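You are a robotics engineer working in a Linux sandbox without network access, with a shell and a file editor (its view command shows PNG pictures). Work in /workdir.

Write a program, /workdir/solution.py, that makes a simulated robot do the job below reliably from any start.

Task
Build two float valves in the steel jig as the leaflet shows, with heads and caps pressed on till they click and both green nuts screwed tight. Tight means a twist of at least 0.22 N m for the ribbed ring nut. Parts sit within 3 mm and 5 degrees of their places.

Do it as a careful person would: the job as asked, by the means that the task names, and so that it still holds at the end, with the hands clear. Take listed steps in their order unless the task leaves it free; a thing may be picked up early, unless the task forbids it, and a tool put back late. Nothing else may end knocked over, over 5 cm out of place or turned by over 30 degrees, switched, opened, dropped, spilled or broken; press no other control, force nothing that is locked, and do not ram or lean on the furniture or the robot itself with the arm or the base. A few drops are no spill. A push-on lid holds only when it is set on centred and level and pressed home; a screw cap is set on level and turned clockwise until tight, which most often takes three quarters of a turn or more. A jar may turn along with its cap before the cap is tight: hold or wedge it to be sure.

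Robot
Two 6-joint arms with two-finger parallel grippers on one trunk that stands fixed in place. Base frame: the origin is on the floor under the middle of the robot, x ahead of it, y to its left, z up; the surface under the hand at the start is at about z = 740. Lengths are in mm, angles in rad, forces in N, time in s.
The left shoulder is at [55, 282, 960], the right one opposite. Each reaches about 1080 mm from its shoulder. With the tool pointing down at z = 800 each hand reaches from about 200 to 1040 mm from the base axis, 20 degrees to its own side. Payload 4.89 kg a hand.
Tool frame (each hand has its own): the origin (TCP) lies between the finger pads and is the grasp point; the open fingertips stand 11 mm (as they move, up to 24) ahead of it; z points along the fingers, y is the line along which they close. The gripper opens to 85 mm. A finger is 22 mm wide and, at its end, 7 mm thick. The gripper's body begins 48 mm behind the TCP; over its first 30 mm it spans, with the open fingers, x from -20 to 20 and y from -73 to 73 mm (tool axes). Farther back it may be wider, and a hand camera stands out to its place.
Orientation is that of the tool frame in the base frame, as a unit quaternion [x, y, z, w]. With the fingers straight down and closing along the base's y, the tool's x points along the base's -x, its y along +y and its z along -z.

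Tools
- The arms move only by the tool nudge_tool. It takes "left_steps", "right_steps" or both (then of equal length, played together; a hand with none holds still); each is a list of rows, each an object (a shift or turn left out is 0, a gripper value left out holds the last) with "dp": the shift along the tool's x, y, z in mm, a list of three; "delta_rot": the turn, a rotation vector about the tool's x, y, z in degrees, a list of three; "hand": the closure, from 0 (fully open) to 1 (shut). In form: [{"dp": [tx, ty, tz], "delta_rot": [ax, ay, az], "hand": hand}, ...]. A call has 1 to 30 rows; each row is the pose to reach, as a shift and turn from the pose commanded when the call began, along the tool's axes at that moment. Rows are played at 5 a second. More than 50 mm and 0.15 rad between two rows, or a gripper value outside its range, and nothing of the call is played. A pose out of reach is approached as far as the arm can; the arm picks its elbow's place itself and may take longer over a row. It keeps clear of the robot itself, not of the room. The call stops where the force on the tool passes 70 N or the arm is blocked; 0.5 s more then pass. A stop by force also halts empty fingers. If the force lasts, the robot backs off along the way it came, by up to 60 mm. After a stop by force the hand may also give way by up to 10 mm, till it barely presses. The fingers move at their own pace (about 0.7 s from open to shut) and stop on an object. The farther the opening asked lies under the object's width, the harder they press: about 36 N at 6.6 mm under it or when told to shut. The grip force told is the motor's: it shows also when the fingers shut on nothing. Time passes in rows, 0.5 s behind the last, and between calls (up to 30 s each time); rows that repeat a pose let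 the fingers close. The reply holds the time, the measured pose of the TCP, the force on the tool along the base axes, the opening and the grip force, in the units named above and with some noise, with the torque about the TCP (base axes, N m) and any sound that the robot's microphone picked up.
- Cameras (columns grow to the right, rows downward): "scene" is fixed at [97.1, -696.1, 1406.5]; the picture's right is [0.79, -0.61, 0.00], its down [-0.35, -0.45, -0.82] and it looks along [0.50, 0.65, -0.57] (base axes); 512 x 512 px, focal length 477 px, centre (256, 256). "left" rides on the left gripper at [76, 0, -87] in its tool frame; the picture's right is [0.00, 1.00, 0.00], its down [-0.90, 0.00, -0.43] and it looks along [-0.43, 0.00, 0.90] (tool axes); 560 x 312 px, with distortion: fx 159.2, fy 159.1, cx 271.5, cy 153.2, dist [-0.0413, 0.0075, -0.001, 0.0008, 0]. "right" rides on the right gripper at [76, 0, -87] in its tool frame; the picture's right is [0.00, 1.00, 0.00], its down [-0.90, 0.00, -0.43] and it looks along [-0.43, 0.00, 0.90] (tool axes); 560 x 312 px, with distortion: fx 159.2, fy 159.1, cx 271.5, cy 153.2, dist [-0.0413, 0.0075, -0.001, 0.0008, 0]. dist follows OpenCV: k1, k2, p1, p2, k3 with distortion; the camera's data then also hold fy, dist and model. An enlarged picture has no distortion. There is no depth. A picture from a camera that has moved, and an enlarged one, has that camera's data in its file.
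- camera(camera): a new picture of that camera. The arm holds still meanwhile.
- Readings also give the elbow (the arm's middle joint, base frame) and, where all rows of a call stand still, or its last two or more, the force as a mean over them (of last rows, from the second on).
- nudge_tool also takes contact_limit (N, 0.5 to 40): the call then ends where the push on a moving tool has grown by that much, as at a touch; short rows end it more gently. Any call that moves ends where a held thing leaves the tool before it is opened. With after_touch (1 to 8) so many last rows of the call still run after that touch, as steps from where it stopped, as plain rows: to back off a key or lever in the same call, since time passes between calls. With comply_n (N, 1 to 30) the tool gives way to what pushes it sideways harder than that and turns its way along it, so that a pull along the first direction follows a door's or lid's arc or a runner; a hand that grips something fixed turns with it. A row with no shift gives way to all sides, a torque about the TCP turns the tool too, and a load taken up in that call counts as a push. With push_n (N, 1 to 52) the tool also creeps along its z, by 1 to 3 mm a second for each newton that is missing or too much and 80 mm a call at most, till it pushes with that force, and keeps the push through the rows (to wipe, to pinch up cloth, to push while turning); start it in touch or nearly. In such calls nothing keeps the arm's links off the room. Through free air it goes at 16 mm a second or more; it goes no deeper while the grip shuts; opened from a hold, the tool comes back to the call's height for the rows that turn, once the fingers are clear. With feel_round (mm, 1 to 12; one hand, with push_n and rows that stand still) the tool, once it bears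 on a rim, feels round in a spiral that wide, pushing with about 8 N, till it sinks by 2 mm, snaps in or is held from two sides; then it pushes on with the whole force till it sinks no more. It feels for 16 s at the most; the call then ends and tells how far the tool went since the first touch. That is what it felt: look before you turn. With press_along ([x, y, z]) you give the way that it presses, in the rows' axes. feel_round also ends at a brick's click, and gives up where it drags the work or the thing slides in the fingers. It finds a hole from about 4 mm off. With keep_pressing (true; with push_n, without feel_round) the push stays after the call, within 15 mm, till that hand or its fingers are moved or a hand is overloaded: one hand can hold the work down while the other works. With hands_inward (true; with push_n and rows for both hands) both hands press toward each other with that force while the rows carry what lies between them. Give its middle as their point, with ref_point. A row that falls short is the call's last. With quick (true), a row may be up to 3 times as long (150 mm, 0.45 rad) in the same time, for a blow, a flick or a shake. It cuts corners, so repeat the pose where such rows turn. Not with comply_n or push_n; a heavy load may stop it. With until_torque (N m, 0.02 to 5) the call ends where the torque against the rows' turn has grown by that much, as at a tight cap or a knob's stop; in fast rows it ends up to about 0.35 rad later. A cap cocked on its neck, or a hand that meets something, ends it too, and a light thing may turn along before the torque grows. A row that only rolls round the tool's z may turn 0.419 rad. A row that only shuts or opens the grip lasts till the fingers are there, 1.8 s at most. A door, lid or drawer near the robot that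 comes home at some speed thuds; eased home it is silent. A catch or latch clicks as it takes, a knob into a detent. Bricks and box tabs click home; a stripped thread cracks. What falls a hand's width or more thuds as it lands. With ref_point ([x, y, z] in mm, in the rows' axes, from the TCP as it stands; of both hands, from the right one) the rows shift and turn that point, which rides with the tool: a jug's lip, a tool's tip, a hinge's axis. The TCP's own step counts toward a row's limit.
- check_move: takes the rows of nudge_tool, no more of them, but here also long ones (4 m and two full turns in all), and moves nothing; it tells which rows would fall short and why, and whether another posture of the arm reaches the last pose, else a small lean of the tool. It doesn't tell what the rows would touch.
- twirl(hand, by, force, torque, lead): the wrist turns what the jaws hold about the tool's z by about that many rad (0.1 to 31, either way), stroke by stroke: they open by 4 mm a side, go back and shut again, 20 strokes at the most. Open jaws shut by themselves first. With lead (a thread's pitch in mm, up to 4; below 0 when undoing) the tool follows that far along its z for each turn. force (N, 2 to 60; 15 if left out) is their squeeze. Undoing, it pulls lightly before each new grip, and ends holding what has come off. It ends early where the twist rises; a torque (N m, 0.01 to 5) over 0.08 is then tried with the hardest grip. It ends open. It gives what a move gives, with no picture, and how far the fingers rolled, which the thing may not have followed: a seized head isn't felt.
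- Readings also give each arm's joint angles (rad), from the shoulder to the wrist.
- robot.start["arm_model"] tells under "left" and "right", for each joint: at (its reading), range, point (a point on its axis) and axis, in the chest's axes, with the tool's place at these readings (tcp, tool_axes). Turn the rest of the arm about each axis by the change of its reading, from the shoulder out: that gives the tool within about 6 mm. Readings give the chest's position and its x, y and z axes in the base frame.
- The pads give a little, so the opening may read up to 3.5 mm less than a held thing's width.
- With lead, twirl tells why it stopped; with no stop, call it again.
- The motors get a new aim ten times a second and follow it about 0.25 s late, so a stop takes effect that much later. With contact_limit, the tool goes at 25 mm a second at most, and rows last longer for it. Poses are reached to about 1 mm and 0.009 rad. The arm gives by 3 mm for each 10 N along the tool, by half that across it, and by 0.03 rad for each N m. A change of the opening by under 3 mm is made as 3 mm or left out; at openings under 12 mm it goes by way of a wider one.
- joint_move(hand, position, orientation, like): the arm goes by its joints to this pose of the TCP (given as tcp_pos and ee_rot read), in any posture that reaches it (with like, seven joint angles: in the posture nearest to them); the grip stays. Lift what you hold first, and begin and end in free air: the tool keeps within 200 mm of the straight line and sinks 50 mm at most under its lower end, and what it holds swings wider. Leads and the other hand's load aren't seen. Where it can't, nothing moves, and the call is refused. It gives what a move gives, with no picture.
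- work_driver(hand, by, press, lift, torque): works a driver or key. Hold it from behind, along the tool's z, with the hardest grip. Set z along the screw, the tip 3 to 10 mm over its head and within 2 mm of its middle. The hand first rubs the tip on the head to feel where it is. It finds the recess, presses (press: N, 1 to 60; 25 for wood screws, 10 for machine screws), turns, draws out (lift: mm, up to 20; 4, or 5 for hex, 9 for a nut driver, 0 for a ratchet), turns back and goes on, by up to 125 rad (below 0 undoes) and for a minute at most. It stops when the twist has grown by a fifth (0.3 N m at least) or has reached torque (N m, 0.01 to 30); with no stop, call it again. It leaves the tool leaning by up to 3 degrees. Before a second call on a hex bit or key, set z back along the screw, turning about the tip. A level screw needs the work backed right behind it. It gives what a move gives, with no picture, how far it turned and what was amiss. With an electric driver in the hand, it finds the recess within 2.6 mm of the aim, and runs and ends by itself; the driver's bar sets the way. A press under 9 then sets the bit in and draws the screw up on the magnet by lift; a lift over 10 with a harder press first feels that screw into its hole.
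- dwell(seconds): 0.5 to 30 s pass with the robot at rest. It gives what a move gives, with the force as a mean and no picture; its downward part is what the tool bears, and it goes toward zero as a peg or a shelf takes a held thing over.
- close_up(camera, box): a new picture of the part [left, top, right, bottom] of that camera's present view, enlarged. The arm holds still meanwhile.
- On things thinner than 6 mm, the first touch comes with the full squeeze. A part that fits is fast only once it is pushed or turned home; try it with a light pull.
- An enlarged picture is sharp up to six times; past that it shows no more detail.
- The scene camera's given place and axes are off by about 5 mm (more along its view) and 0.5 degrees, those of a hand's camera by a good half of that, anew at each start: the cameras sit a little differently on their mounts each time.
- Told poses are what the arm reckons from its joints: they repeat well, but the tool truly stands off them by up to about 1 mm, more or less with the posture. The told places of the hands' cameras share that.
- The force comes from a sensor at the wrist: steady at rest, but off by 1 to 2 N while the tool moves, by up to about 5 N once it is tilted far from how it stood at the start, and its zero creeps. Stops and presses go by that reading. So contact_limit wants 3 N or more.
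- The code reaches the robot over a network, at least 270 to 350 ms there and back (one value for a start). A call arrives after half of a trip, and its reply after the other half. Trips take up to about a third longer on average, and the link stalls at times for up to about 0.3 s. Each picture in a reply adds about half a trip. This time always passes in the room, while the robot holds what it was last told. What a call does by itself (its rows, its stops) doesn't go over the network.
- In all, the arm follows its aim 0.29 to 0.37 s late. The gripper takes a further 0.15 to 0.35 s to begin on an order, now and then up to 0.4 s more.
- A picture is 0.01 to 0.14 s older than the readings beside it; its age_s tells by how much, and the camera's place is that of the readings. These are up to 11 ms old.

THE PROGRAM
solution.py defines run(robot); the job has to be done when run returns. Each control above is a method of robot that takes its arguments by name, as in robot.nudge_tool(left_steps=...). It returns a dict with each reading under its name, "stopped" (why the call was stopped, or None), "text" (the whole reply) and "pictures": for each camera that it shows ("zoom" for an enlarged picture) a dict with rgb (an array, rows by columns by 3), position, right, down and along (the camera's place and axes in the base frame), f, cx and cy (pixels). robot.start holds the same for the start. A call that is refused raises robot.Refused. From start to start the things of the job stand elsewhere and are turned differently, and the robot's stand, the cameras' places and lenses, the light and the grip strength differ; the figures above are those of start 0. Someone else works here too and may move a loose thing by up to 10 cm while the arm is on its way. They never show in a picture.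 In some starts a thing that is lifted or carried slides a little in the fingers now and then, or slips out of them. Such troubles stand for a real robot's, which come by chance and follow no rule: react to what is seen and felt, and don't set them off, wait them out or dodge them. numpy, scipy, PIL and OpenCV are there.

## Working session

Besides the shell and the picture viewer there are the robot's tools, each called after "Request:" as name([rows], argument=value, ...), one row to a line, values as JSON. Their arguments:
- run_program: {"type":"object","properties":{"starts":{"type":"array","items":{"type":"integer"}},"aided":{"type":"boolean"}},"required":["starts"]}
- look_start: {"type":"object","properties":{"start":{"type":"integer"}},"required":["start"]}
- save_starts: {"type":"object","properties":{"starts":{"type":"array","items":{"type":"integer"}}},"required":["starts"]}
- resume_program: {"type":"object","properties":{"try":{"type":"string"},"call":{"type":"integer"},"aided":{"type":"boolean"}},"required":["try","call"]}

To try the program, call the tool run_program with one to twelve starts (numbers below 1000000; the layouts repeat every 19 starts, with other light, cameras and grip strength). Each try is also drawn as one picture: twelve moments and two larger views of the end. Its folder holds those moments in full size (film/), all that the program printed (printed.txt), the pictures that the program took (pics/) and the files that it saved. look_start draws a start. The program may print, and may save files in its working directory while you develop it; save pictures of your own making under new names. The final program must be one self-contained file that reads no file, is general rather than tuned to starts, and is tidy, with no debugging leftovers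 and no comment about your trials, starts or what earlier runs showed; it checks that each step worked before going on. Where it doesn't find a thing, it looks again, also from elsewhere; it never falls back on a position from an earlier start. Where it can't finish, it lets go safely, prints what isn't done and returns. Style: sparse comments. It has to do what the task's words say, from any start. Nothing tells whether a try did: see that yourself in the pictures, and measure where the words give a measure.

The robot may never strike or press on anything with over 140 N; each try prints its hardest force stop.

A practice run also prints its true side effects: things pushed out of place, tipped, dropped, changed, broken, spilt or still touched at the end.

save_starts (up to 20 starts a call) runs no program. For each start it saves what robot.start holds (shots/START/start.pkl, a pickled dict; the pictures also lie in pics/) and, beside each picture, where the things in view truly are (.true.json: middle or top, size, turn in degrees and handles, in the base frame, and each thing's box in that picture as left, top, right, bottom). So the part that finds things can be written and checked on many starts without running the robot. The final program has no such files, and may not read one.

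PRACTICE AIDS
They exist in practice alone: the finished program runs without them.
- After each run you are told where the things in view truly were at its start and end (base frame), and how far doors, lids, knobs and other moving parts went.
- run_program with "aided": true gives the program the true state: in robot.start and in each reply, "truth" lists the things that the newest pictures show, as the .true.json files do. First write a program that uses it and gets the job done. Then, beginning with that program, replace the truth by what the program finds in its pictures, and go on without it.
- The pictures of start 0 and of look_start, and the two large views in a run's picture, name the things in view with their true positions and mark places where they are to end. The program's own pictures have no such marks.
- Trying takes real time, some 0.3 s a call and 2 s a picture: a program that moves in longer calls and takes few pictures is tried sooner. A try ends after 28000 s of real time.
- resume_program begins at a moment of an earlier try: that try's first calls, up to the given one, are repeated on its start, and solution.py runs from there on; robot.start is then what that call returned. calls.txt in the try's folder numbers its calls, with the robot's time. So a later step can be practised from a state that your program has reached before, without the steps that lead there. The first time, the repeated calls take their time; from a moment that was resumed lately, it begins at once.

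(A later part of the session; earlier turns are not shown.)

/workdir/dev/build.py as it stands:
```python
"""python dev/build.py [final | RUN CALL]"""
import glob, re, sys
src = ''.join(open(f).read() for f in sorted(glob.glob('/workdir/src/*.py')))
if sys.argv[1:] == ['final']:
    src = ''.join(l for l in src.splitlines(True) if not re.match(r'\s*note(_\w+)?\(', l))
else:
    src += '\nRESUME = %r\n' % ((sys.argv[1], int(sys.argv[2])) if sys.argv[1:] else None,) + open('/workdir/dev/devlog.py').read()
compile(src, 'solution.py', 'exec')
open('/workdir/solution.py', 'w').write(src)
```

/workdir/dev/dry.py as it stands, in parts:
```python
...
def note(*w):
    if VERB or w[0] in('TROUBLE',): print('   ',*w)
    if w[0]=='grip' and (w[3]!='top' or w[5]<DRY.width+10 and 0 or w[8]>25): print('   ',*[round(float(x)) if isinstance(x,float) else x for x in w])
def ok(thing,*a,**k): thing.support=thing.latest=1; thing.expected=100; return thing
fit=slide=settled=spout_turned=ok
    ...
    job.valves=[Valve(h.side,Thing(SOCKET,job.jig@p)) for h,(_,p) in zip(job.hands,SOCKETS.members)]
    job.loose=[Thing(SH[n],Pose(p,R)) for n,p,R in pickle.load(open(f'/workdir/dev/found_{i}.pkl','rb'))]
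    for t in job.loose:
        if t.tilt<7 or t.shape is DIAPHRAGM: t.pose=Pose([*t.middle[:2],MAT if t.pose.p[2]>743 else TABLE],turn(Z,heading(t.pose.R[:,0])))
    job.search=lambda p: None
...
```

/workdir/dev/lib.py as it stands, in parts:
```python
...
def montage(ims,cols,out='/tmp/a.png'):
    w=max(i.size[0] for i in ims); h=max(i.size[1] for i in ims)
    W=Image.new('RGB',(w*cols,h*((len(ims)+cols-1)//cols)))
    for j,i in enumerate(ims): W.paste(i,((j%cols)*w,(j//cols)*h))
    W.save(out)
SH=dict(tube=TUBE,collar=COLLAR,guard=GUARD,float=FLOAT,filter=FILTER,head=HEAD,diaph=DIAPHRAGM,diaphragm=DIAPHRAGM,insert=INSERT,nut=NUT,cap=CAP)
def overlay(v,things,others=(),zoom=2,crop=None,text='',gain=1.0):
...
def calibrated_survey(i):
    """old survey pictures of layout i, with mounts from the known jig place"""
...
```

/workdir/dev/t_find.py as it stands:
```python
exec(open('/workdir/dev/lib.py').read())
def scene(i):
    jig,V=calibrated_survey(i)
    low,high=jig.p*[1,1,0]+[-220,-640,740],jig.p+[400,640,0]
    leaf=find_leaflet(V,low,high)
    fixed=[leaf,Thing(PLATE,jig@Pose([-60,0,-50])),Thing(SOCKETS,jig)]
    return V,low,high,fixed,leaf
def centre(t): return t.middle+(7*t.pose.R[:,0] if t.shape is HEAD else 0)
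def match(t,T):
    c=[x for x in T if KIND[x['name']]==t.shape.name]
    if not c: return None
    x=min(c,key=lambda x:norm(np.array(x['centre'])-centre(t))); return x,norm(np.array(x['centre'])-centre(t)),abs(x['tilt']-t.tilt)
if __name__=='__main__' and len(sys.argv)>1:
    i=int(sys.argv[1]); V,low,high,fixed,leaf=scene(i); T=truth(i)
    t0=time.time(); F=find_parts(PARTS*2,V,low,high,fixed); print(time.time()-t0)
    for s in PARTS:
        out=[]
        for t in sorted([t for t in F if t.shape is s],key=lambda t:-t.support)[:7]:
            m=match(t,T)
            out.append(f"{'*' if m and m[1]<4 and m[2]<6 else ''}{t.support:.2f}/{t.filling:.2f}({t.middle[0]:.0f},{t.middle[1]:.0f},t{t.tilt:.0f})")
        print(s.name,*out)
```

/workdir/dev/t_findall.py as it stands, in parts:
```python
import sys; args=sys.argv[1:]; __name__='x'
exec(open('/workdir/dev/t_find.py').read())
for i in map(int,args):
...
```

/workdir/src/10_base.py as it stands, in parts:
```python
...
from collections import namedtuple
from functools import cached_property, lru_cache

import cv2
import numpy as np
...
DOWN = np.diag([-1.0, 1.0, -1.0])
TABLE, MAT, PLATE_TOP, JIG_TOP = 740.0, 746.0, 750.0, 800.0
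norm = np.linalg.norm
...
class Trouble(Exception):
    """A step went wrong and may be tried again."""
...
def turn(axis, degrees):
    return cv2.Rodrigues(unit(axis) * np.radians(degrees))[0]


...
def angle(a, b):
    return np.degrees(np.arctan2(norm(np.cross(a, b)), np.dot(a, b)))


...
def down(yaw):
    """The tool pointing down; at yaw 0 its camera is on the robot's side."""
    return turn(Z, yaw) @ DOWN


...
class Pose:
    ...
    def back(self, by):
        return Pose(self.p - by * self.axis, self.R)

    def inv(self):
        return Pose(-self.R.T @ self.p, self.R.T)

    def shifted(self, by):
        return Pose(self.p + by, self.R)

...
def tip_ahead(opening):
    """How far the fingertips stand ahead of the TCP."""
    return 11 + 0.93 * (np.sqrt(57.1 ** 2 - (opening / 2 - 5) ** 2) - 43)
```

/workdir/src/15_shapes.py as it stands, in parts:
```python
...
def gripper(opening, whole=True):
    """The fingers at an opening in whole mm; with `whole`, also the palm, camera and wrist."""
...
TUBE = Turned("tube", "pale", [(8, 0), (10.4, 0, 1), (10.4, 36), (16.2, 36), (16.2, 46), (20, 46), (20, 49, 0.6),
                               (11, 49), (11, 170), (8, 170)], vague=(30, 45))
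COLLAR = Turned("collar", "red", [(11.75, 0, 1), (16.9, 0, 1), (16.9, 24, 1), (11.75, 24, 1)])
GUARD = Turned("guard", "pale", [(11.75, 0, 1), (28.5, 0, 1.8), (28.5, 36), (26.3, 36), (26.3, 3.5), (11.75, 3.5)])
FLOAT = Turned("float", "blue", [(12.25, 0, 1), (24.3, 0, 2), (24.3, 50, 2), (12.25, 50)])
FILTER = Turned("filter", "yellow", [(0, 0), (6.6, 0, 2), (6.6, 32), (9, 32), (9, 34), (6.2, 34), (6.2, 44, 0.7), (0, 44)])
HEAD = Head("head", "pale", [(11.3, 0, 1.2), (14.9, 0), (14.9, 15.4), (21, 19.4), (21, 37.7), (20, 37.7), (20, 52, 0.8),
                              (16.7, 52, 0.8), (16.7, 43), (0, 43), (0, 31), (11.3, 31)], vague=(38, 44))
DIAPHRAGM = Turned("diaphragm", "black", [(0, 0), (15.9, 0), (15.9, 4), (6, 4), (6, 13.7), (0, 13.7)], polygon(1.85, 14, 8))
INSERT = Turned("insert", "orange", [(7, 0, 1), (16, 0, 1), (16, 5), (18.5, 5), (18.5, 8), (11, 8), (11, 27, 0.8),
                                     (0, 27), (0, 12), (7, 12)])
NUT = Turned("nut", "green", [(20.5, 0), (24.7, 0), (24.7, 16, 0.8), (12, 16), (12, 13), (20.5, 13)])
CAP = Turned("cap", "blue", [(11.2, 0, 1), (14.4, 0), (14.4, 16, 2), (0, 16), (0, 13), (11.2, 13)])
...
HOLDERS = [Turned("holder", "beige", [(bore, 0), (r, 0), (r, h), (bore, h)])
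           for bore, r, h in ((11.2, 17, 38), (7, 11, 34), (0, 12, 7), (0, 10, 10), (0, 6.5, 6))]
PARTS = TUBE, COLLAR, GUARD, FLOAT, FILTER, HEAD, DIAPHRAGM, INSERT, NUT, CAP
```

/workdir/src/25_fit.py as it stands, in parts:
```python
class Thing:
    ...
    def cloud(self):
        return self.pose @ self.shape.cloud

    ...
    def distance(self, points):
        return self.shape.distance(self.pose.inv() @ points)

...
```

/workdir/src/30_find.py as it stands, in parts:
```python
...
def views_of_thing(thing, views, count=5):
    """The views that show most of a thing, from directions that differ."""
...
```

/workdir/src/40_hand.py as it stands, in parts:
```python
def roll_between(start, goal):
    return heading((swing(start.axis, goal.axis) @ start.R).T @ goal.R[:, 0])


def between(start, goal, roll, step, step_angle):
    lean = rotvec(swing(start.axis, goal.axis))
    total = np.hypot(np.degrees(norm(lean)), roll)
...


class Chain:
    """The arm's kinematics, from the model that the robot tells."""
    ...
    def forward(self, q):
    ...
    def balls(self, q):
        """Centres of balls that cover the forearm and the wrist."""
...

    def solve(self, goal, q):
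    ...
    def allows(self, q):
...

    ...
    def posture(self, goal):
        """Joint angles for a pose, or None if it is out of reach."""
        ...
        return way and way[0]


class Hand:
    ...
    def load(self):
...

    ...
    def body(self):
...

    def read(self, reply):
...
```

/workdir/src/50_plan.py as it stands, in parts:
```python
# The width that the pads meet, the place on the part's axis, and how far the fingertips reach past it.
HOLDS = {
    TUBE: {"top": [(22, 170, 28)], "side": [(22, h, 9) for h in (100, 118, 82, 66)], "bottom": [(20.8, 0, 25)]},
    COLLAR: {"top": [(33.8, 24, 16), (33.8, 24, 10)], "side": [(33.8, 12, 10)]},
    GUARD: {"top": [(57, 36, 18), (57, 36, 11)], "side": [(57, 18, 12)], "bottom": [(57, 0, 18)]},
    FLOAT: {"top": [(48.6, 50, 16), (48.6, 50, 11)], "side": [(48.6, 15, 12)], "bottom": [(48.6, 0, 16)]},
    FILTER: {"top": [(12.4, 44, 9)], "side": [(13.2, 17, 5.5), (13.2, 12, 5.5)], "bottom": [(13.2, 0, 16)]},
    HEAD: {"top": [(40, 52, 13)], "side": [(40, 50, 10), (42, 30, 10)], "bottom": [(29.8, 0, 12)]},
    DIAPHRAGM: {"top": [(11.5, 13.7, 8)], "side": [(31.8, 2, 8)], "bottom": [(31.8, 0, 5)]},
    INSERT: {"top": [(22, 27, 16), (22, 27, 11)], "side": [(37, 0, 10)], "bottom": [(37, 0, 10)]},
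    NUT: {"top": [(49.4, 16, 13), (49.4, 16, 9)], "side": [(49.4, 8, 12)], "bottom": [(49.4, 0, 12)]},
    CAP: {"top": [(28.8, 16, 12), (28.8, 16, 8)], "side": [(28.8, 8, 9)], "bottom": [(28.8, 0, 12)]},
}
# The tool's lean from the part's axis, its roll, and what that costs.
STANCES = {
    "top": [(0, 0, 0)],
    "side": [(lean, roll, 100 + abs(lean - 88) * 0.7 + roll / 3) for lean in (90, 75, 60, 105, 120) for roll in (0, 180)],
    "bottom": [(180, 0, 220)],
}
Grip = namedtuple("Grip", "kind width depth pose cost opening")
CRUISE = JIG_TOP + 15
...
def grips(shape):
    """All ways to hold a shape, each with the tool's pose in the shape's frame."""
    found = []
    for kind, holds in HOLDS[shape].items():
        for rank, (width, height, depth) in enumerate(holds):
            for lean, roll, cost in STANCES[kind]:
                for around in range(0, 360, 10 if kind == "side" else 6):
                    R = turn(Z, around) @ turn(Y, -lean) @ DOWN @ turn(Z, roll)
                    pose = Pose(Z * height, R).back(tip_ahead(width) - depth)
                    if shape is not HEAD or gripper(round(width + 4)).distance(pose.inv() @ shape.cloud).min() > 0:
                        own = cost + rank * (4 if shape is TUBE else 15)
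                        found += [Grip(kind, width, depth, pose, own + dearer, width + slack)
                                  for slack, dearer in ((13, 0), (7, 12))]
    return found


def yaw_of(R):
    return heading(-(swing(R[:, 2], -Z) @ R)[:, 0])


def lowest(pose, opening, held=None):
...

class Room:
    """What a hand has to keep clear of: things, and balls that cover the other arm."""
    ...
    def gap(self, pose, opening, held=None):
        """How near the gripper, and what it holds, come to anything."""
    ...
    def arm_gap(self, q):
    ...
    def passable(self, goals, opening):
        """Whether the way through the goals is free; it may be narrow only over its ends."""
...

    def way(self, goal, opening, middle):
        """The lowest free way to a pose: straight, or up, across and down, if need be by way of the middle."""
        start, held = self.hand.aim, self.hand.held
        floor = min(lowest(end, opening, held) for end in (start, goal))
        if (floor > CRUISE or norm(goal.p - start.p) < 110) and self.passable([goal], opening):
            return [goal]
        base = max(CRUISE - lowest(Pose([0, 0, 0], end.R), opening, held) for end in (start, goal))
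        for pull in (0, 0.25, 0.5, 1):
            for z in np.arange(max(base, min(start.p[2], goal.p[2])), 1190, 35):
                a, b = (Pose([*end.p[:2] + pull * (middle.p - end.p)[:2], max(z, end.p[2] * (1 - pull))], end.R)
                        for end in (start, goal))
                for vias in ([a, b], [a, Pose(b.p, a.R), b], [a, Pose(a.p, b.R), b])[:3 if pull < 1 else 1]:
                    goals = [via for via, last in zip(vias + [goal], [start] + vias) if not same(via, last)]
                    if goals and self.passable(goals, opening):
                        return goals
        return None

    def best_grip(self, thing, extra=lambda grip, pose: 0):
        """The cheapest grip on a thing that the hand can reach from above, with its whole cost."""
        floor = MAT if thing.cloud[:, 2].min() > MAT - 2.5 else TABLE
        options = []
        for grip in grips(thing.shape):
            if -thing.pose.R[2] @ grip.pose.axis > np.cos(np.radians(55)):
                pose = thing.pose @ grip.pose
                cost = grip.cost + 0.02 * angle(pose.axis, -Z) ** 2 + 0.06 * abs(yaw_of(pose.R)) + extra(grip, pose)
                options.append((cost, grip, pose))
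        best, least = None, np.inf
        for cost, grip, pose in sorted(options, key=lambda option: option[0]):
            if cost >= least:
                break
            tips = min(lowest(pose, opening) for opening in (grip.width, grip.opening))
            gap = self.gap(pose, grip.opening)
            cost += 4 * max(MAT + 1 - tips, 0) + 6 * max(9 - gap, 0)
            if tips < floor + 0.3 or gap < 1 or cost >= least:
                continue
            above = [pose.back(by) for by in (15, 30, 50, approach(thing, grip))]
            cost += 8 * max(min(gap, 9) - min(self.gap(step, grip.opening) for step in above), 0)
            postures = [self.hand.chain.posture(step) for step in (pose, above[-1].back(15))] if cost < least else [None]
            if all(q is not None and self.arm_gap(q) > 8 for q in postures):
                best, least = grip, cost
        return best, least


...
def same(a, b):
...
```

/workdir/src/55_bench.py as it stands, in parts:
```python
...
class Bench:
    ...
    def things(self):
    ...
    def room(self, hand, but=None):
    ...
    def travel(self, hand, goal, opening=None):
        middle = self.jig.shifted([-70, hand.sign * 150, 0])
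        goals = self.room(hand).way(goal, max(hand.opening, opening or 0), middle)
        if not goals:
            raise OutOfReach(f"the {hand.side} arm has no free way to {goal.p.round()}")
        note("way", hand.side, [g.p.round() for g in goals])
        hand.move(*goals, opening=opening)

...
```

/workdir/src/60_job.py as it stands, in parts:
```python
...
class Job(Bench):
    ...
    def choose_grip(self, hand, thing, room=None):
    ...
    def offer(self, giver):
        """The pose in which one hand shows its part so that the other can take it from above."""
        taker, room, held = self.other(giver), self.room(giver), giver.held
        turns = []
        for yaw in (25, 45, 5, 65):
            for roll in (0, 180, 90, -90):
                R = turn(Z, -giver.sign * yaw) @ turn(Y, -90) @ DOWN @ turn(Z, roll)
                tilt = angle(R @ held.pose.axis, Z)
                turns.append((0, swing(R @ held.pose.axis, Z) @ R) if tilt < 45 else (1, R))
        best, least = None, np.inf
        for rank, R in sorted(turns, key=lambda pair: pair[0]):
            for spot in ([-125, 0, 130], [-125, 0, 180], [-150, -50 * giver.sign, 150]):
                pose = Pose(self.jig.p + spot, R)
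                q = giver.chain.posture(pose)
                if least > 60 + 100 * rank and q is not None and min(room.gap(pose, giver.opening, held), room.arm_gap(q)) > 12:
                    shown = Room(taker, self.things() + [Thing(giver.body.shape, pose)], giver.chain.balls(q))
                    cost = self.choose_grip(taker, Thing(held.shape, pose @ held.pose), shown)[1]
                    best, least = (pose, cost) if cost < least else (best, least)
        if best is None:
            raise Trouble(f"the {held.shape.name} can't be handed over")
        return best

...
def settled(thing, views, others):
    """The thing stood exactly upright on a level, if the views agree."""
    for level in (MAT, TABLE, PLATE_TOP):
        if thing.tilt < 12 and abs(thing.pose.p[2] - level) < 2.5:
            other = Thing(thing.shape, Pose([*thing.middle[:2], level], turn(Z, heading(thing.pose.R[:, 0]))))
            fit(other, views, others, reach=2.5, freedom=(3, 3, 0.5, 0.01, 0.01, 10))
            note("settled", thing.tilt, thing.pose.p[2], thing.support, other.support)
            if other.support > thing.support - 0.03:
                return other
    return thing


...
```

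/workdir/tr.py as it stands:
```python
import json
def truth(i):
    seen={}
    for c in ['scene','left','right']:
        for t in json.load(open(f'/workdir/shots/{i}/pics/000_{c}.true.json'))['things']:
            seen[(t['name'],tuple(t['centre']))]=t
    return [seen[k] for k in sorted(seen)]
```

```bash
cd /workdir && cat > /tmp/t.py <<'E'
exec(open('/workdir/dev/lib.py').read())
s=pickle.load(open('/workdir/shots/17/start.pkl','rb'))
c=Chain(s,'left'); print(c.range.T, c.at)
for yaw in (-65,-45,-25,-5,0,15):
  for x in (420,477,535,600):
    for y in (-90,10):
        P=Pose([x,y,930],turn(Z,yaw)@turn(Y,-90)@DOWN)
        q=c.at
        for p in between(c.tool,P,roll_between(c.tool,P),50,10):
            q=c.solve(p,q) if q is not None else None
        print(yaw,x,y,q, q is not None and c.allows(q), None if q is None else c.forward(q)[1][2:5].round().ravel())
E
python /tmp/t.py
```

```text
[[-2.97 -1.66  0.03 -1.15 -2.97 -3.05]
 [ 2.97  1.95  2.86  4.76  2.97  3.05]] [-0.08  0.31  1.53  1.84  1.57 -0.08]
-65 420 -90 [ 0.49  0.91  2.16  4.64  0.93 -0.  ] True [ 352.  255. 1221.  378.  241.  830.  318.  129.  830.]
-65 420 10 [ 0.21  0.91  2.34  4.83  0.64 -0.  ] False [ 388.  344. 1220.  344.  354.  830.  318.  229.  830.]
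-65 477 -90 [ 0.43  0.92  2.04  4.54  0.86 -0.  ] True [ 366.  273. 1216.  427.  245.  830.  375.  129.  830.]
-65 477 10 [ 0.17  0.91  2.21  4.69  0.61 -0.  ] True [ 388.  356. 1222.  396.  354.  830.  375.  229.  830.]
-65 535 -90 [ 0.37  0.95  1.91  4.43  0.81 -0.  ] True [ 379.  287. 1207.  479.  248.  830.  433.  129.  830.]
-65 535 10 [ 0.15  0.92  2.07  4.56  0.58 -0.  ] True [ 393.  364. 1218.  451.  355.  830.  433.  229.  830.]
-65 600 -90 [ 0.33  0.99  1.75  4.31  0.76 -0.  ] True [ 395.  299. 1192.  539.  250.  830.  498.  129.  830.]
-65 600 10 [ 0.13  0.95  1.9   4.42  0.56 -0.  ] True [ 403.  369. 1206.  514.  355.  830.  498.  229.  830.]
-45 420 -90 [ 0.71  0.91  2.16  4.64  1.5  -0.  ] True [ 310.  196. 1221.  332.  178.  830.  249.   81.  830.]
-45 420 10 [ 0.45  0.92  2.39  4.88  1.23 -0.  ] False [ 362.  268. 1217.  304.  296.  830.  249.  181.  830.]
-45 477 -90 [ 0.62  0.92  2.07  4.56  1.4  -0.  ] True [ 331.  219. 1218.  379.  185.  830.  306.   81.  830.]
-45 477 10 [ 0.37  0.91  2.28  4.76  1.15 -0.  ] False [ 370.  293. 1222.  352.  300.  830.  306.  181.  830.]
-45 535 -90 [ 0.54  0.94  1.97  4.48  1.33 -0.  ] True [ 350.  238. 1211.  429.  190.  830.  364.   81.  830.]
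-45 535 10 [ 0.31  0.91  2.16  4.64  1.1  -0.  ] True [ 377.  310. 1221.  403.  302.  830.  364.  181.  830.]
-45 600 -90 [ 0.47  0.97  1.83  4.37  1.26 -0.  ] True [ 369.  254. 1199.  487.  194.  830.  429.   81.  830.]
-45 600 10 [ 0.26  0.93  2.01  4.51  1.05 -0.  ] True [ 387.  324. 1214.  462.  304.  830.  429.  181.  830.]
-25 420 -90 [ 0.92  0.92  2.04  4.53  2.06 -0.  ] True [ 259.  145. 1216.  302.   89.  830.  201.   12.  830.]
-25 420 10 [ 0.73  0.91  2.3   4.77  1.87 -0.  ] False [ 304.  190. 1222.  286.  207.  830.  201.  112.  830.]
-25 477 -90 [ 0.82  0.94  1.97  4.48  1.95 -0.  ] True [ 289.  165. 1212.  350.   99.  830.  258.   12.  830.]
-25 477 10 [ 0.62  0.91  2.22  4.7   1.76 -0.  ] True [ 327.  219. 1222.  332.  215.  830.  258.  112.  830.]
-25 535 -90 [ 0.73  0.96  1.89  4.41  1.86 -0.  ] True [ 314.  184. 1205.  400.  107.  830.  316.   12.  830.]
-25 535 10 [ 0.54  0.91  2.13  4.61  1.67 -0.  ] True [ 345.  242. 1220.  380.  222.  830.  316.  112.  830.]
-25 600 -90 [ 0.64  0.99  1.77  4.33  1.78 -0.  ] True [ 340.  202. 1194.  457.  114.  830.  381.   12.  830.]
-25 600 10 [ 0.46  0.93  2.    4.5   1.59 -0.  ] True [ 363.  263. 1213.  437.  226.  830.  381.  112.  830.]
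-5 420 -90 [ 1.06  0.97  1.82  4.37  2.55 -0.  ] True [ 225.  110. 1199.  290.   -7.  830.  179.  -69.  830.]
-5 420 10 [ 0.94  0.91  2.11  4.59  2.42 -0.  ] True [ 253.  144. 1219.  281.  106.  830.  179.   31.  830.]
-5 477 -90 [ 0.96  0.99  1.77  4.33  2.45 -0.  ] True [ 256.  124. 1194.  340.    4.  830.  236.  -69.  830.]
-5 477 10 [ 0.83  0.92  2.05  4.54  2.31 -0.  ] True [ 284.  166. 1217.  329.  117.  830.  236.   31.  830.]
-5 535 -90 [ 0.87  1.01  1.7   4.28  2.36 -0.  ] True [ 285.  139. 1186.  391.   13.  830.  294.  -69.  830.]
-5 535 10 [ 0.73  0.94  1.97  4.48  2.21 -0.  ] True [ 311.  186. 1212.  379.  126.  830.  294.   31.  830.]
-5 600 -90 [ 0.79  1.04  1.59  4.21  2.27 -0.  ] True [ 315.  155. 1173.  449.   21.  830.  359.  -69.  830.]
-5 600 10 [ 0.64  0.96  1.86  4.39  2.12 -0.  ] True [ 336.  206. 1202.  435.  133.  830.  359.   31.  830.]
0 420 -90 [ 1.08  0.99  1.76  4.32  2.66 -0.  ] True [ 220.  102. 1192.  290.  -31.  830.  178.  -90.  830.]
0 420 10 [ 0.97  0.92  2.05  4.54  2.54 -0.  ] True [ 245.  137. 1217.  283.   82.  830.  178.   10.  830.]
0 477 -90 [ 0.99  1.01  1.71  4.28  2.56 -0.  ] True [ 252.  116. 1187.  341.  -20.  830.  235.  -90.  830.]
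0 477 10 [ 0.86  0.93  1.99  4.5   2.43 -0.  ] True [ 277.  156. 1213.  331.   93.  830.  235.   10.  830.]
0 535 -90 [ 0.9   1.03  1.63  4.24  2.47 -0.  ] True [ 281.  130. 1178.  392.  -11.  830.  293.  -90.  830.]
0 535 10 [ 0.77  0.95  1.92  4.44  2.34 -0.  ] True [ 304.  176. 1207.  381.  102.  830.  293.   10.  830.]
0 600 -90 [ 0.81  1.07  1.53  4.17  2.38 -0.  ] True [ 311.  145. 1165.  450.   -3.  830.  358.  -90.  830.]
0 600 10 [ 0.67  0.98  1.81  4.36  2.25 -0.  ] True [ 331.  195. 1198.  437.  109.  830.  358.   10.  830.]
15 420 -90 [ 1.12  1.06  1.55  4.18  2.96 -0.  ] False [ 214.   83. 1167.  301.  -98.  830.  186. -153.  830.]
15 420 10 [1.03 0.96 1.86 4.4  2.87 0.  ] True [ 233.  117. 1203.  295.   12.  830.  186.  -53.  830.]
15 477 -90 [1.04 1.08 1.49 4.14 2.87 0.  ] True [ 245.   94. 1160.  352.  -88.  830.  243. -153.  830.]
15 477 10 [ 0.93  0.98  1.81  4.36  2.77 -0.  ] True [ 264.  133. 1198.  345.   23.  830.  243.  -53.  830.]
15 535 -90 [ 0.96  1.11  1.42  4.1   2.79 -0.  ] True [ 274.  106. 1150.  405.  -79.  830.  301. -153.  830.]
15 535 10 [ 0.84  1.    1.73  4.3   2.68 -0.  ] True [ 292.  148. 1190.  396.   32.  830.  301.  -53.  830.]
15 600 -90 [ 0.87  1.15  1.31  4.03  2.71 -0.  ] True [ 304.  119. 1134.  463.  -71.  830.  366. -153.  830.]
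15 600 10 [ 0.76  1.03  1.63  4.23  2.59 -0.  ] True [ 321.  165. 1177.  453.   40.  830.  366.  -53.  830.]
```

```bash
cd /workdir && python - <<'E'
s=open('src/60_job.py').read()
s=s.replace('''            for spot in ([-125, 0, 130], [-125, 0, 180], [-150, -50 * giver.sign, 150]):
                pose = Pose(self.jig.p + spot, R)
                q = giver.chain.posture(pose)
                if least > 60 + 100 * rank and q is not None and min(room.gap(pose, giver.opening, held), room.arm_gap(q)) > 12:
''','''            for x, y, z in ((-125, 0, 130), (-125, 50, 160), (-150, 0, 190)):
                pose = Pose(self.jig.p + [x, -giver.sign * y, z], R)
                if least < 60 + 100 * rank or giver.chain.posture(pose.back(85)) is None:
                    continue
                q = giver.chain.posture(pose)
                if q is not None and min(room.gap(pose, giver.opening, held), room.arm_gap(q)) > 12:
''')
open('src/60_job.py','w').write(s)
E
export OMP_NUM_THREADS=1 OPENBLAS_NUM_THREADS=1; python dev/dry.py 1 2 3 4 5 6 7 8 9 > /tmp/o1 2>&1 & python dev/dry.py 10 11 12 13 14 15 16 17 18 > /tmp/o2 2>&1; wait; cat /tmp/o1 /tmp/o2
```

```text
layout 1 [660. -90. 800.]
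    grip left tube side 9 35 [767.03 452.38 772.27] 90 5
    grip right filter side 6 26 [ 669.29 -519.43  767.09] -88 4
    TROUBLE there is no way to grip the diaphragm
    TROUBLE survey
    TROUBLE survey
    TROUBLE survey
   FAILED survey
    views 18 cpu 11 calls 259 sim 571 s spouts [0, 0]
layout 2 [610. -40. 800.]
    grip left tube side 9 35 [908.25 341.45 772.36] 0 4
    grip right filter side 6 26 [ 466.65 -334.01  767.47] -159 5
    grip left head side 10 53 [666.95 365.98 780.14] 26 3
    TROUBLE the left arm has no free way to [ 540.  290. 1050.]
    TROUBLE the left arm has no free way to [ 540.  290. 1050.]
    TROUBLE the left arm has no free way to [ 540.  290. 1050.]
    TROUBLE the left arm has no free way to [ 540.  290. 1050.]
   FAILED the left arm has no free way to [ 540.  290. 1050.]
    views 18 cpu 12 calls 246 sim 543 s spouts [0]
layout 3 [610. -40. 800.]
    grip right tube side 9 35 [ 823.4  -218.78  834.61] 0 18
    grip left head side 10 53 [592.35 116.77 779.9 ] 172 15
    grip right head side 10 55 [ 469.11 -116.43  970.22] 43 31
    grip left head side 10 53 [511.91 -56.76 941.65] -56 18
    grip right head side 10 55 [ 469.11 -116.43  970.22] 43 31
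    grip left head side 10 53 [511.91 -56.76 941.65] -56 18
    grip right head side 10 55 [ 469.11 -116.43  970.22] 43 31
    grip left head side 10 53 [511.91 -56.76 941.65] -56 18
    grip right head side 10 55 [ 469.11 -116.43  970.22] 43 31
    grip left head side 10 53 [511.91 -56.76 941.65] -56 18
    grip right head side 10 55 [ 469.11 -116.43  970.22] 43 31
    grip left head side 10 53 [511.91 -56.76 941.65] -56 18
    grip right head side 10 55 [ 473.77 -117.49  971.4 ] 39 18
    grip left head side 10 53 [504.14 -64.13 940.45] -67 31
    TROUBLE the right arm has no free way to [ 540. -370. 1050.]
    TROUBLE the right arm has no free way to [ 540. -370. 1050.]
    TROUBLE the right arm has no free way to [ 540. -370. 1050.]
    TROUBLE the right arm has no free way to [ 540. -370. 1050.]
   FAILED the right arm has no free way to [ 540. -370. 1050.]
    views 18 cpu 52 calls 343 sim 795 s spouts [0]
layout 4 [660. -40. 800.]
    grip right filter side 6 26 [ 540.85 -464.1   768.5 ] -108 2
    views 18 cpu 12 calls 384 sim 835 s spouts [0, 0]
layout 5 [660.  10. 800.]
    grip right filter side 6 26 [ 627.55 -409.    768.54] -91 5
    grip left filter side 6 26 [528.29 224.63 766.48] -169 7
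    grip left head side 10 53 [689.89 150.5  772.72] 1 22
    views 18 cpu 14 calls 403 sim 892 s spouts [0, 0]
layout 6 [610. -90. 800.]
    grip left tube side 9 35 [758.49 459.56 771.75] 93 5
    views 18 cpu 12 calls 383 sim 829 s spouts [0, 0]
layout 7 [610. -90. 800.]
    TROUBLE there is no way to grip the filter
    TROUBLE survey
    TROUBLE survey
    TROUBLE survey
   FAILED survey
    views 18 cpu 10 calls 168 sim 367 s spouts []
layout 8 [660. -90. 800.]
    grip left filter side 6 26 [701.99  40.43 771.9 ] -90 4
    TROUBLE the filter can't be handed over
    TROUBLE the filter can't be handed over
    TROUBLE the filter can't be handed over
    TROUBLE the filter can't be handed over
   FAILED the filter can't be handed over
    views 18 cpu 50 calls 178 sim 388 s spouts []
layout 9 [610. -90. 800.]
    grip left tube side 9 35 [838.82 148.46 771.62] -41 4
    TROUBLE the left arm has no free way to [485. -90. 930.]
    TROUBLE the left arm has no free way to [485. -90. 930.]
    TROUBLE the left arm has no free way to [485. -90. 930.]
    TROUBLE the left arm has no free way to [485. -90. 930.]
   FAILED the left arm has no free way to [485. -90. 930.]
    views 18 cpu 5 calls 44 sim 94 s spouts []
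layout 10 [610. -40. 800.]
    grip left tube side 9 35 [907.54 327.54 770.91] -1 5
    grip left head side 10 55 [581.58 123.89 778.4 ] 163 22
    views 18 cpu 17 calls 393 sim 863 s spouts [0, 0]
layout 11 [660.  10. 800.]
    grip right tube side 9 35 [ 922.72 -178.63  773.26] 0 9
    views 18 cpu 16 calls 383 sim 831 s spouts [0, 0]
layout 12 [610. -40. 800.]
    grip right filter side 6 26 [ 574.17 -474.72  769.13] -78 2
    views 18 cpu 15 calls 382 sim 832 s spouts [0, 0]
layout 13 [710. -40. 800.]
    views 18 cpu 12 calls 373 sim 804 s spouts [0, 0]
layout 14 [610. -40. 800.]
    grip left head side 10 53 [654.4  156.68 779.71] 89 9
    views 18 cpu 12 calls 380 sim 829 s spouts [0, 0]
layout 15 [610. -90. 800.]
    grip left head side 10 53 [660.61 107.18 778.47] 83 18
    views 18 cpu 12 calls 381 sim 836 s spouts [0, 0]
layout 16 [660. -90. 800.]
    grip right filter side 6 26 [ 524.57 -310.1   766.3 ] 157 6
    grip left head side 10 55 [675.2   78.16 778.11] 51 17
    TROUBLE the left arm has no free way to [ 590.  240. 1050.]
    TROUBLE the left arm has no free way to [ 590.  240. 1050.]
    TROUBLE the left arm has no free way to [ 590.  240. 1050.]
    TROUBLE the left arm has no free way to [ 590.  240. 1050.]
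   FAILED the left arm has no free way to [ 590.  240. 1050.]
    views 18 cpu 11 calls 235 sim 519 s spouts [0]
layout 17 [660.  10. 800.]
    grip left tube side 9 35 [797.04 558.23 772.27] 89 6
    grip right tube side 9 35 [811.62 -74.99 771.18] 96 4
    grip left head side 10 53 [707.11 170.55 779.49] -39 7
    views 18 cpu 15 calls 403 sim 887 s spouts [0, 0]
layout 18 [660. -90. 800.]
    grip left tube side 9 35 [783.96 464.57 773.5 ] 95 7
    views 18 cpu 12 calls 382 sim 829 s spouts [0, 0]
```

```bash
cd /workdir && cat > /tmp/t.py <<'E'
exec(open('/workdir/dev/t_find.py').read().replace("__name__=='__main__'","False"))
ims=[]
for i,name,xy in ((1,'diaphragm',(607,-271)),(7,'filter',(546,43)),(8,'filter',(701,54)),(3,'head',(645,108)),(16,'head',(653,54)),(10,'head',(609,111))):
    jig,V=calibrated_survey(i)
    P=[Thing(SH[n],Pose(p,R)) for n,p,R in pickle.load(open(f'/workdir/dev/found_{i}.pkl','rb'))]
    t=min([t for t in P if t.shape.name==name],key=lambda t:norm(t.pose.p[:2]-xy))
    print(i,t.pose.p-jig.p*[1,1,0],t.pose.axis,t.pose.R[:,0],t.cloud[:,2].min(), [x for x in truth(i) if norm(np.array(x['centre'])-t.middle)<12])
    ims+=[overlay(v,[t],zoom=2,crop=300,text=str(i)) for v in views_of_thing(t,V)[:2]]
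montage(ims,4)
E
python /tmp/t.py
```

```text
1 [ -53.32 -180.62  750.83] [ 0.25 -0.02  0.97] [-0.96  0.11  0.25] 746.7939240075164 [{'name': 'rubber diaphragm', 'centre': [607.0, -270.0, 759.0], 'size': [32.0, 32.0, 14.0], 'yaw': -148.0, 'tilt': 0, 'foot_top_z': [752.0, 766.0], 'box': [288, 92, 304, 108]}]
7 [-64.13 132.7  745.94] [-0.23 -0.97  0.12] [ 0.96 -0.24 -0.12] 739.6740861673649 [{'name': 'inlet filter', 'centre': [541.0, 21.0, 748.0], 'size': [18.0, 18.0, 44.0], 'yaw': -15.0, 'tilt': 85, 'foot_top_z': [735.0, 761.0], 'box': [459, 12, 486, 29]}]
8 [ 40.61 143.87 744.19] [ 0.03 -0.84  0.54] [ 0.13 -0.53 -0.84] 739.7431135434795 [{'name': 'inlet filter', 'centre': [701.0, 35.0, 756.0], 'size': [18.0, 18.0, 44.0], 'yaw': 174.0, 'tilt': 58, 'foot_top_z': [735.0, 777.0], 'box': [411, 130, 424, 140]}]
3 [ 34.8  148.46 767.81] [-0.99  0.15  0.01] [-0.1  -0.66 -0.75] 740.7141435035641 [{'name': 'spout head', 'centre': [619.0, 108.0, 762.0], 'size': [56.0, 42.0, 52.0], 'yaw': -99.0, 'tilt': 90, 'foot_top_z': [727.0, 797.0], 'box': [407, 99, 439, 123]}]
16 [ -7.38 143.99 766.48] [0.64 0.77 0.01] [-0.66  0.55 -0.52] 745.6416922891177 [{'name': 'spout head', 'centre': [665.0, 78.0, 763.0], 'size': [56.0, 42.0, 52.0], 'yaw': 140.0, 'tilt': 90, 'foot_top_z': [730.0, 796.0], 'box': [434, 105, 462, 135]}]
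10 [ -1.18 150.58 767.25] [-0.95  0.3   0.  ] [-0.2  -0.64 -0.74] 740.26564428133 [{'name': 'spout head', 'centre': [582.0, 114.0, 762.0], 'size': [56.0, 42.0, 52.0], 'yaw': -107.0, 'tilt': 90, 'foot_top_z': [727.0, 797.0], 'box': [400, 69, 441, 98]}]
```

View /tmp/a.png

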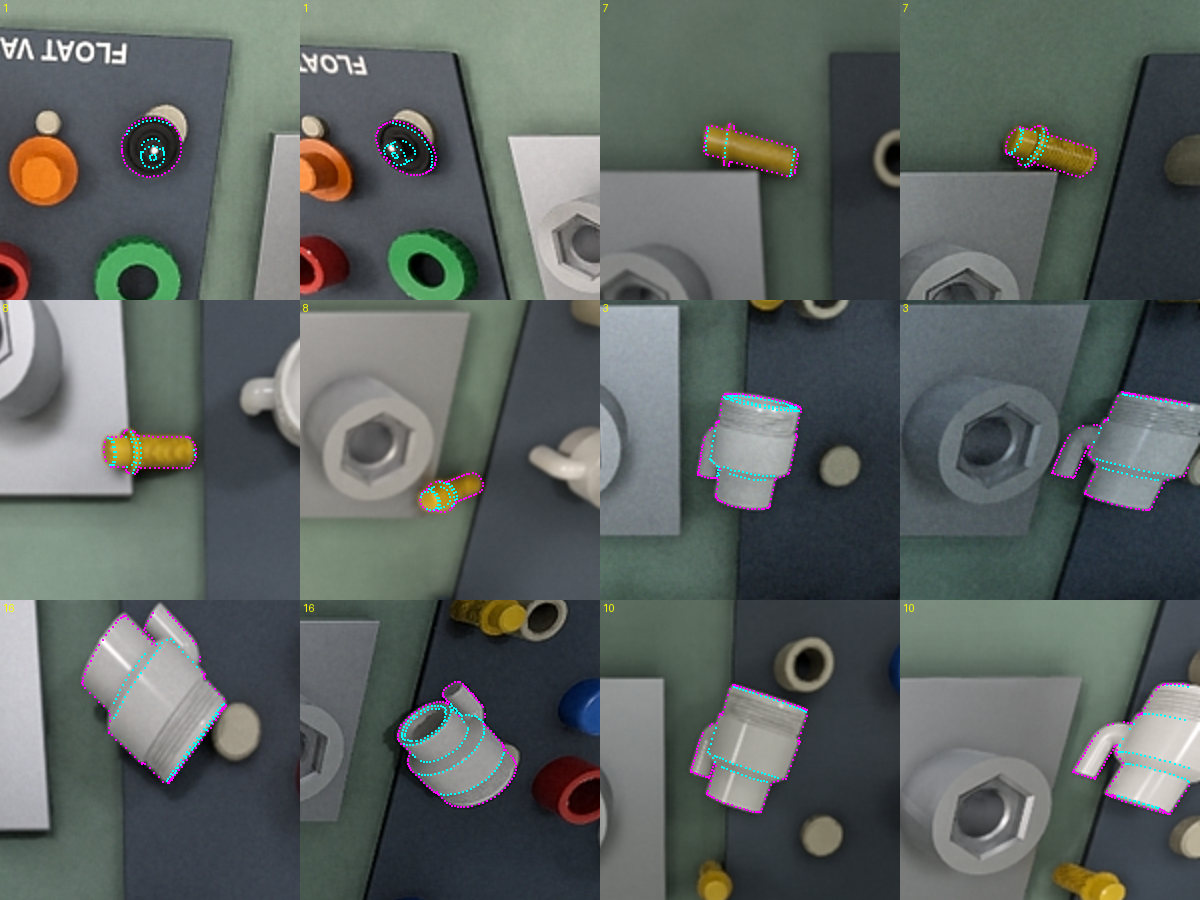

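```bash
cd /workdir && python - <<'E'
s=open('src/60_job.py').read()
a=s.index('        turns = []'); b=s.index('        if best is None:\n            raise Trouble(f"the {held.shape.name} can')
s=s[:a]+'''        turns = [turn(Z, -giver.sign * yaw) @ turn(Y, pitch - 90) @ DOWN @ turn(Z, roll)
                 for yaw in (25, 45, 5, 65) for pitch in (0, 15, 30, -15) for roll in (0, 180, 90, -90)]
        tilts = np.array([angle(R @ held.pose.axis, Z) for R in turns]).round(-1)
        best, least = None, np.inf
        for i in np.argsort(tilts, kind="stable"):
            for x, y, z in ((-125, 0, 130), (-125, 50, 160), (-150, 0, 190)):
                pose = Pose(self.jig.p + [x, -giver.sign * y, z], turns[i])
                if least < 50 + 1.2 * tilts[i] or giver.chain.posture(pose.back(85)) is None:
                    continue
                q = giver.chain.posture(pose)
                if q is not None and min(room.gap(pose, giver.opening, held), room.arm_gap(q)) > 12:
                    shown = Room(taker, self.things() + [Thing(giver.body.shape, pose)], giver.chain.balls(q))
                    cost = self.choose_grip(taker, Thing(held.shape, pose @ held.pose), shown)[1]
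                    best, least = (pose, cost) if cost < least else (best, least)
                    break
'''+s[b:]
s=s.replace("for level in (MAT, TABLE, PLATE_TOP):","for level in (MAT, TABLE, PLATE_TOP, MAT + 6):")
open('src/60_job.py','w').write(s)
s=open('src/50_plan.py').read()
s=s.replace('''"side": [(13.2, 17, 5.5), (13.2, 12, 5.5)]''','''"side": [(13.2, h, 5.5) for h in (17, 9, 1)]''')
s=s.replace('''[(lean, roll, 100 + abs(lean - 88) * 0.7 + roll / 3) for lean in (90, 75, 60, 105, 120) for roll in (0, 180)]''',
'''[(lean, roll, cost + roll / 3) for lean, cost in ((90, 100), (75, 103), (60, 120), (105, 120), (120, 145))
             for roll in (0, 180)]''')
a=s.index('    def way(self'); b=s.index('    def best_grip')
s=s[:a]+'''    def way(self, goal, opening, middle):
        """The first free way to a pose, or None."""
        for vias in detours(self.hand.aim, goal, middle, lambda pose: lowest(pose, opening, self.hand.held)):
            goals = [via for via, last in zip(vias, [self.hand.aim] + vias) if not same(via, last) and not same(via, goal)]
            if self.passable(goals + [goal], opening):
                return goals + [goal]
        return None

'''+s[b:]
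s+='''

def detours(start, goal, middle, bottom):
    """Ways between two poses: straight; up, across and down; nearer to the middle; and then at random."""
    if min(bottom(start), bottom(goal)) > CRUISE or norm(goal.p - start.p) < 110:
        yield []
    base = max(end.p[2] + CRUISE - bottom(end) for end in (start, goal))
    for pull in (0, 0.3, 0.6):
        for z in np.arange(max(base, min(start.p[2], goal.p[2])), 1190, 35):
            a, b = (Pose([*end.p[:2] + pull * (middle - end.p)[:2], z if pull else max(z, end.p[2])], end.R)
                    for end in (start, goal))
            yield from ([a, b], [a, Pose(b.p, a.R), b], [a, Pose(a.p, b.R), b])
    rng = np.random.default_rng(0)
    for spread in np.linspace(30, 130, 200):
        a, b = (end.shifted(rng.normal(0, spread, 3) + Z * spread / 2) for end in (start, goal))
        c = Pose(middle + rng.normal(0, spread, 3), down(yaw_of(goal.R)))
        vias = [a, c, b] if rng.random() < 0.5 else [a, b]
        if min(via.p[2] for via in vias) > base:
            yield vias
'''
open('src/50_plan.py','w').write(s)
s=open('src/55_bench.py').read()
s=s.replace("middle = self.jig.shifted([-70, hand.sign * 150, 0])","middle = self.jig.p + [-50, hand.sign * 150, 250]")
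open('src/55_bench.py','w').write(s)
s=open('dev/dry.py').read()
s=s.replace("MAT if t.pose.p[2]>743 else TABLE","752 if t.pose.p[2]>750 else MAT if t.pose.p[2]>743 else TABLE")
s=s.replace("def ok(thing","def note(*w,_n=note):\n    _n(*w)\n    if w[0]=='way' and len(w[2])>1 and time.time()-T0[0]>3: print('    slow way',w[1:],round(time.time()-T0[0]))\n    T0[0]=time.time()\nT0=[time.time()]\ndef ok(thing")
open('dev/dry.py','w').write(s)
E
sed -i 's/(0, 12, 7), (0, 10, 10)/(0, 12, 6), (0, 10, 10)/' src/15_shapes.py
cat > dev/dryall.sh <<'E'
cd /workdir; export OMP_NUM_THREADS=1 OPENBLAS_NUM_THREADS=1; python dev/dry.py 0 1 2 3 4 5 6 7 8 > /tmp/o1 2>&1 & python dev/dry.py 9 10 11 12 13 14 15 16 17 18 > /tmp/o2 2>&1; wait; cat /tmp/o1 /tmp/o2
E
export OMP_NUM_THREADS=1 OPENBLAS_NUM_THREADS=1; python dev/dry.py 1 2 3 7  > /tmp/o1 2>&1 & python dev/dry.py 8 9 16 > /tmp/o2 2>&1; wait; cat /tmp/o1 /tmp/o2
```

```text
layout 1 [660. -90. 800.]
    grip left tube side 9 35 [767.03 452.38 772.27] 90 5
    grip right filter side 6 26 [ 669.29 -519.43  767.09] -88 4
    views 18 cpu 14 calls 391 sim 851 s spouts [0, 0]
layout 2 [610. -40. 800.]
    grip left tube side 9 35 [908.25 341.45 772.36] 0 4
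    grip right filter side 6 26 [ 466.65 -334.01  767.47] -159 5
    grip left head side 10 53 [666.95 365.98 780.14] 26 3
    views 18 cpu 14 calls 407 sim 894 s spouts [0, 0]
layout 3 [610. -40. 800.]
    grip right tube side 9 35 [ 819.9  -218.8   832.96] 0 33
    grip left head side 10 53 [592.35 116.77 779.9 ] 172 15
    slow way ('left', [array([581., 120., 947.]), array([581., 120., 947.]), array([485., -90., 960.])]) 9
    grip right head side 10 55 [ 469.11 -116.43  970.22] 43 31
    grip left head top 13 53 [512.5  -37.59 957.06] 73 30
    views 18 cpu 24 calls 403 sim 884 s spouts [0, 0]
layout 7 [610. -90. 800.]
    TROUBLE there is no way to grip the filter
    TROUBLE survey
    TROUBLE survey
    TROUBLE survey
   FAILED survey
    views 18 cpu 12 calls 168 sim 366 s spouts []
layout 8 [660. -90. 800.]
    grip left filter side 6 26 [701.79  47.16 767.59] -90 4
    views 18 cpu 15 calls 383 sim 836 s spouts [0, 0]
layout 9 [610. -90. 800.]
    grip left tube side 9 35 [838.82 148.46 771.62] -41 4
    views 18 cpu 14 calls 381 sim 830 s spouts [0, 0]
layout 16 [660. -90. 800.]
    grip right filter side 6 26 [ 524.57 -310.1   766.3 ] 157 6
    grip left head side 10 55 [675.2   78.16 778.11] 51 17
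    views 18 cpu 15 calls 396 sim 872 s spouts [0, 0]
```

```bash
cd /workdir && python - <<'E'
s=open('src/50_plan.py').read()
a=s.index('HOLDS = {'); b=s.index("# The tool's lean")
s=s[:a]+'''HOLDS = {
    TUBE: {"top": [(22, 170, 28)], "side": [(22, h, 9) for h in (100, 118, 82, 66)], "bottom": [(20.8, 0, 25)]},
    COLLAR: {"top": [(33.8, 24, 16)], "side": [(33.8, 12, 10)]},
    GUARD: {"top": [(57, 36, 18)], "side": [(57, 18, 12)], "bottom": [(57, 0, 18)]},
    FLOAT: {"top": [(48.6, 50, 16)], "side": [(48.6, 15, 12)], "bottom": [(48.6, 0, 16)]},
    FILTER: {"top": [(12.4, 44, 9)], "side": [(13.2, h, 5.5) for h in (17, 9, 1)], "bottom": [(13.2, 0, 16)]},
    HEAD: {"top": [(40, 52, 13)], "side": [(40, 50, 10), (42, 30, 10)], "bottom": [(29.8, 0, 12)]},
    DIAPHRAGM: {"top": [(11.5, 13.7, 8)], "side": [(31.8, 2, 8)], "bottom": [(31.8, 0, 5)]},
    INSERT: {"top": [(22, 27, 16)], "side": [(37, 0, 10)], "bottom": [(37, 0, 10)]},
    NUT: {"top": [(49.4, 16, 13)], "side": [(49.4, 8, 12)], "bottom": [(49.4, 0, 12)]},
    CAP: {"top": [(28.8, 16, 12)], "side": [(28.8, 8, 9)], "bottom": [(28.8, 0, 12)]},
}
'''+s[b:]
a=s.index('    found = []\n    for kind'); b=s.index('def yaw_of')
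s=s[:a]+'''    found = []
    for kind, holds in HOLDS[shape].items():
        for (rank, (width, height, full)), (lean, roll, cost) in product(enumerate(holds), STANCES[kind]):
            for depth, around in product((full, 0.68 * full), range(0, 360, 10 if kind == "side" else 6)):
                R = turn(Z, around) @ turn(Y, -lean) @ DOWN @ turn(Z, roll)
                pose = Pose(Z * height, R).back(tip_ahead(width) - depth)
                if shape is not HEAD or gripper(round(width + 4)).distance(pose.inv() @ shape.cloud[::3]).min() > 0:
                    own = cost + 6 * rank + 18 * (depth < full)
                    found += [Grip(kind, width, depth, pose, own + more, width + slack) for slack, more in ((13, 0), (7, 12))]
    return found


'''+s[b:]
open('src/50_plan.py','w').write(s)
s=open('src/10_base.py').read()
s=s.replace("from functools import cached_property, lru_cache\n","from functools import cached_property, lru_cache\nfrom itertools import product\n")
open('src/10_base.py','w').write(s)
s=open('dev/dry.py').read()
s=s.replace("if w[0]=='grip' and (w[3]!='top' or w[5]<DRY.width+10 and 0 or w[8]>25)","if w[0]=='grip' and (w[3]!='top' or w[5]<HOLDS[SH[w[2]]]['top'][0][0]+10 or w[4]<HOLDS[SH[w[2]]]['top'][0][2] or w[8]>25)")
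open('dev/dry.py','w').write(s)
E
bash dev/dryall.sh | cut -c1-110
```

```text
layout 0 [610. -40. 800.]
    views 18 cpu 14 calls 373 sim 803 s spouts [0, 0]
layout 1 [660. -90. 800.]
    grip left tube side 9 35 [767.03 452.38 772.27] 90 5
    grip right filter side 6 26 [ 669.29 -519.43  767.09] -88 4
    views 18 cpu 14 calls 391 sim 851 s spouts [0, 0]
layout 2 [610. -40. 800.]
    grip left tube side 9 35 [908.25 341.45 772.36] 0 4
    grip right filter side 6 26 [ 466.65 -334.01  767.47] -159 5
    grip left head side 10 53 [666.95 365.98 780.14] 26 3
    views 18 cpu 15 calls 407 sim 894 s spouts [0, 0]
layout 3 [610. -40. 800.]
    grip right tube side 9 35 [ 819.9  -218.8   832.96] 0 33
    grip left head side 10 53 [592.35 116.77 779.9 ] 172 15
    grip right head top 9 53 [490.   -50.72 942.24] 29 0
    views 18 cpu 18 calls 394 sim 862 s spouts [0, 0]
layout 4 [660. -40. 800.]
    grip right filter side 6 26 [ 540.85 -464.1   768.5 ] -108 2
    views 18 cpu 13 calls 384 sim 835 s spouts [0, 0]
layout 5 [660.  10. 800.]
    grip right filter side 6 26 [ 627.55 -409.    768.54] -91 5
    grip left filter side 6 26 [528.29 224.63 766.48] -169 7
    grip left head side 7 53 [689.87 151.67 775.69] 1 22
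    views 18 cpu 17 calls 403 sim 892 s spouts [0, 0]
layout 6 [610. -90. 800.]
    grip left tube side 9 35 [758.49 459.56 771.75] 93 5
    views 18 cpu 13 calls 383 sim 830 s spouts [0, 0]
layout 7 [610. -90. 800.]
    grip left filter side 4 26 [545.23  44.32 766.24] -103 7
    views 18 cpu 21 calls 381 sim 830 s spouts [0, 0]
layout 8 [660. -90. 800.]
    grip left filter side 6 26 [701.79  47.16 767.59] -90 4
    views 18 cpu 15 calls 383 sim 836 s spouts [0, 0]
layout 9 [610. -90. 800.]
    grip left tube side 9 35 [838.82 148.46 771.62] -41 4
    views 18 cpu 18 calls 381 sim 830 s spouts [0, 0]
layout 10 [610. -40. 800.]
    grip left tube side 9 35 [907.54 327.54 770.91] -1 5
    grip left head side 10 55 [581.58 123.89 778.4 ] 163 22
    views 18 cpu 15 calls 393 sim 863 s spouts [0, 0]
layout 11 [660.  10. 800.]
    grip right tube side 9 35 [ 922.72 -178.63  773.26] 0 9
    views 18 cpu 16 calls 383 sim 831 s spouts [0, 0]
layout 12 [610. -40. 800.]
    grip right filter side 6 26 [ 574.17 -474.72  769.13] -78 2
    views 18 cpu 15 calls 382 sim 832 s spouts [0, 0]
layout 13 [710. -40. 800.]
    views 18 cpu 13 calls 373 sim 804 s spouts [0, 0]
layout 14 [610. -40. 800.]
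    grip left head side 10 53 [654.4  156.68 779.71] 89 9
    views 18 cpu 15 calls 380 sim 828 s spouts [0, 0]
layout 15 [610. -90. 800.]
    grip left head side 10 53 [660.61 107.18 778.47] 83 18
    views 18 cpu 14 calls 381 sim 836 s spouts [0, 0]
layout 16 [660. -90. 800.]
    grip right filter side 6 26 [ 524.57 -310.1   766.3 ] 157 6
    grip left head side 7 55 [671.61  77.1  781.84] 50 1
    views 18 cpu 15 calls 396 sim 871 s spouts [0, 0]
layout 17 [660.  10. 800.]
    grip left tube side 9 35 [797.04 558.23 772.27] 89 6
    grip right tube side 9 35 [811.62 -74.99 771.18] 96 4
    grip left head side 10 53 [707.11 170.55 779.49] -39 7
    views 18 cpu 15 calls 403 sim 887 s spouts [0, 0]
layout 18 [660. -90. 800.]
    grip left tube side 9 35 [783.96 464.57 773.5 ] 95 7
    views 18 cpu 12 calls 382 sim 828 s spouts [0, 0]
```

```bash
cd /workdir && python dev/build.py
```

```text
(no output)
```

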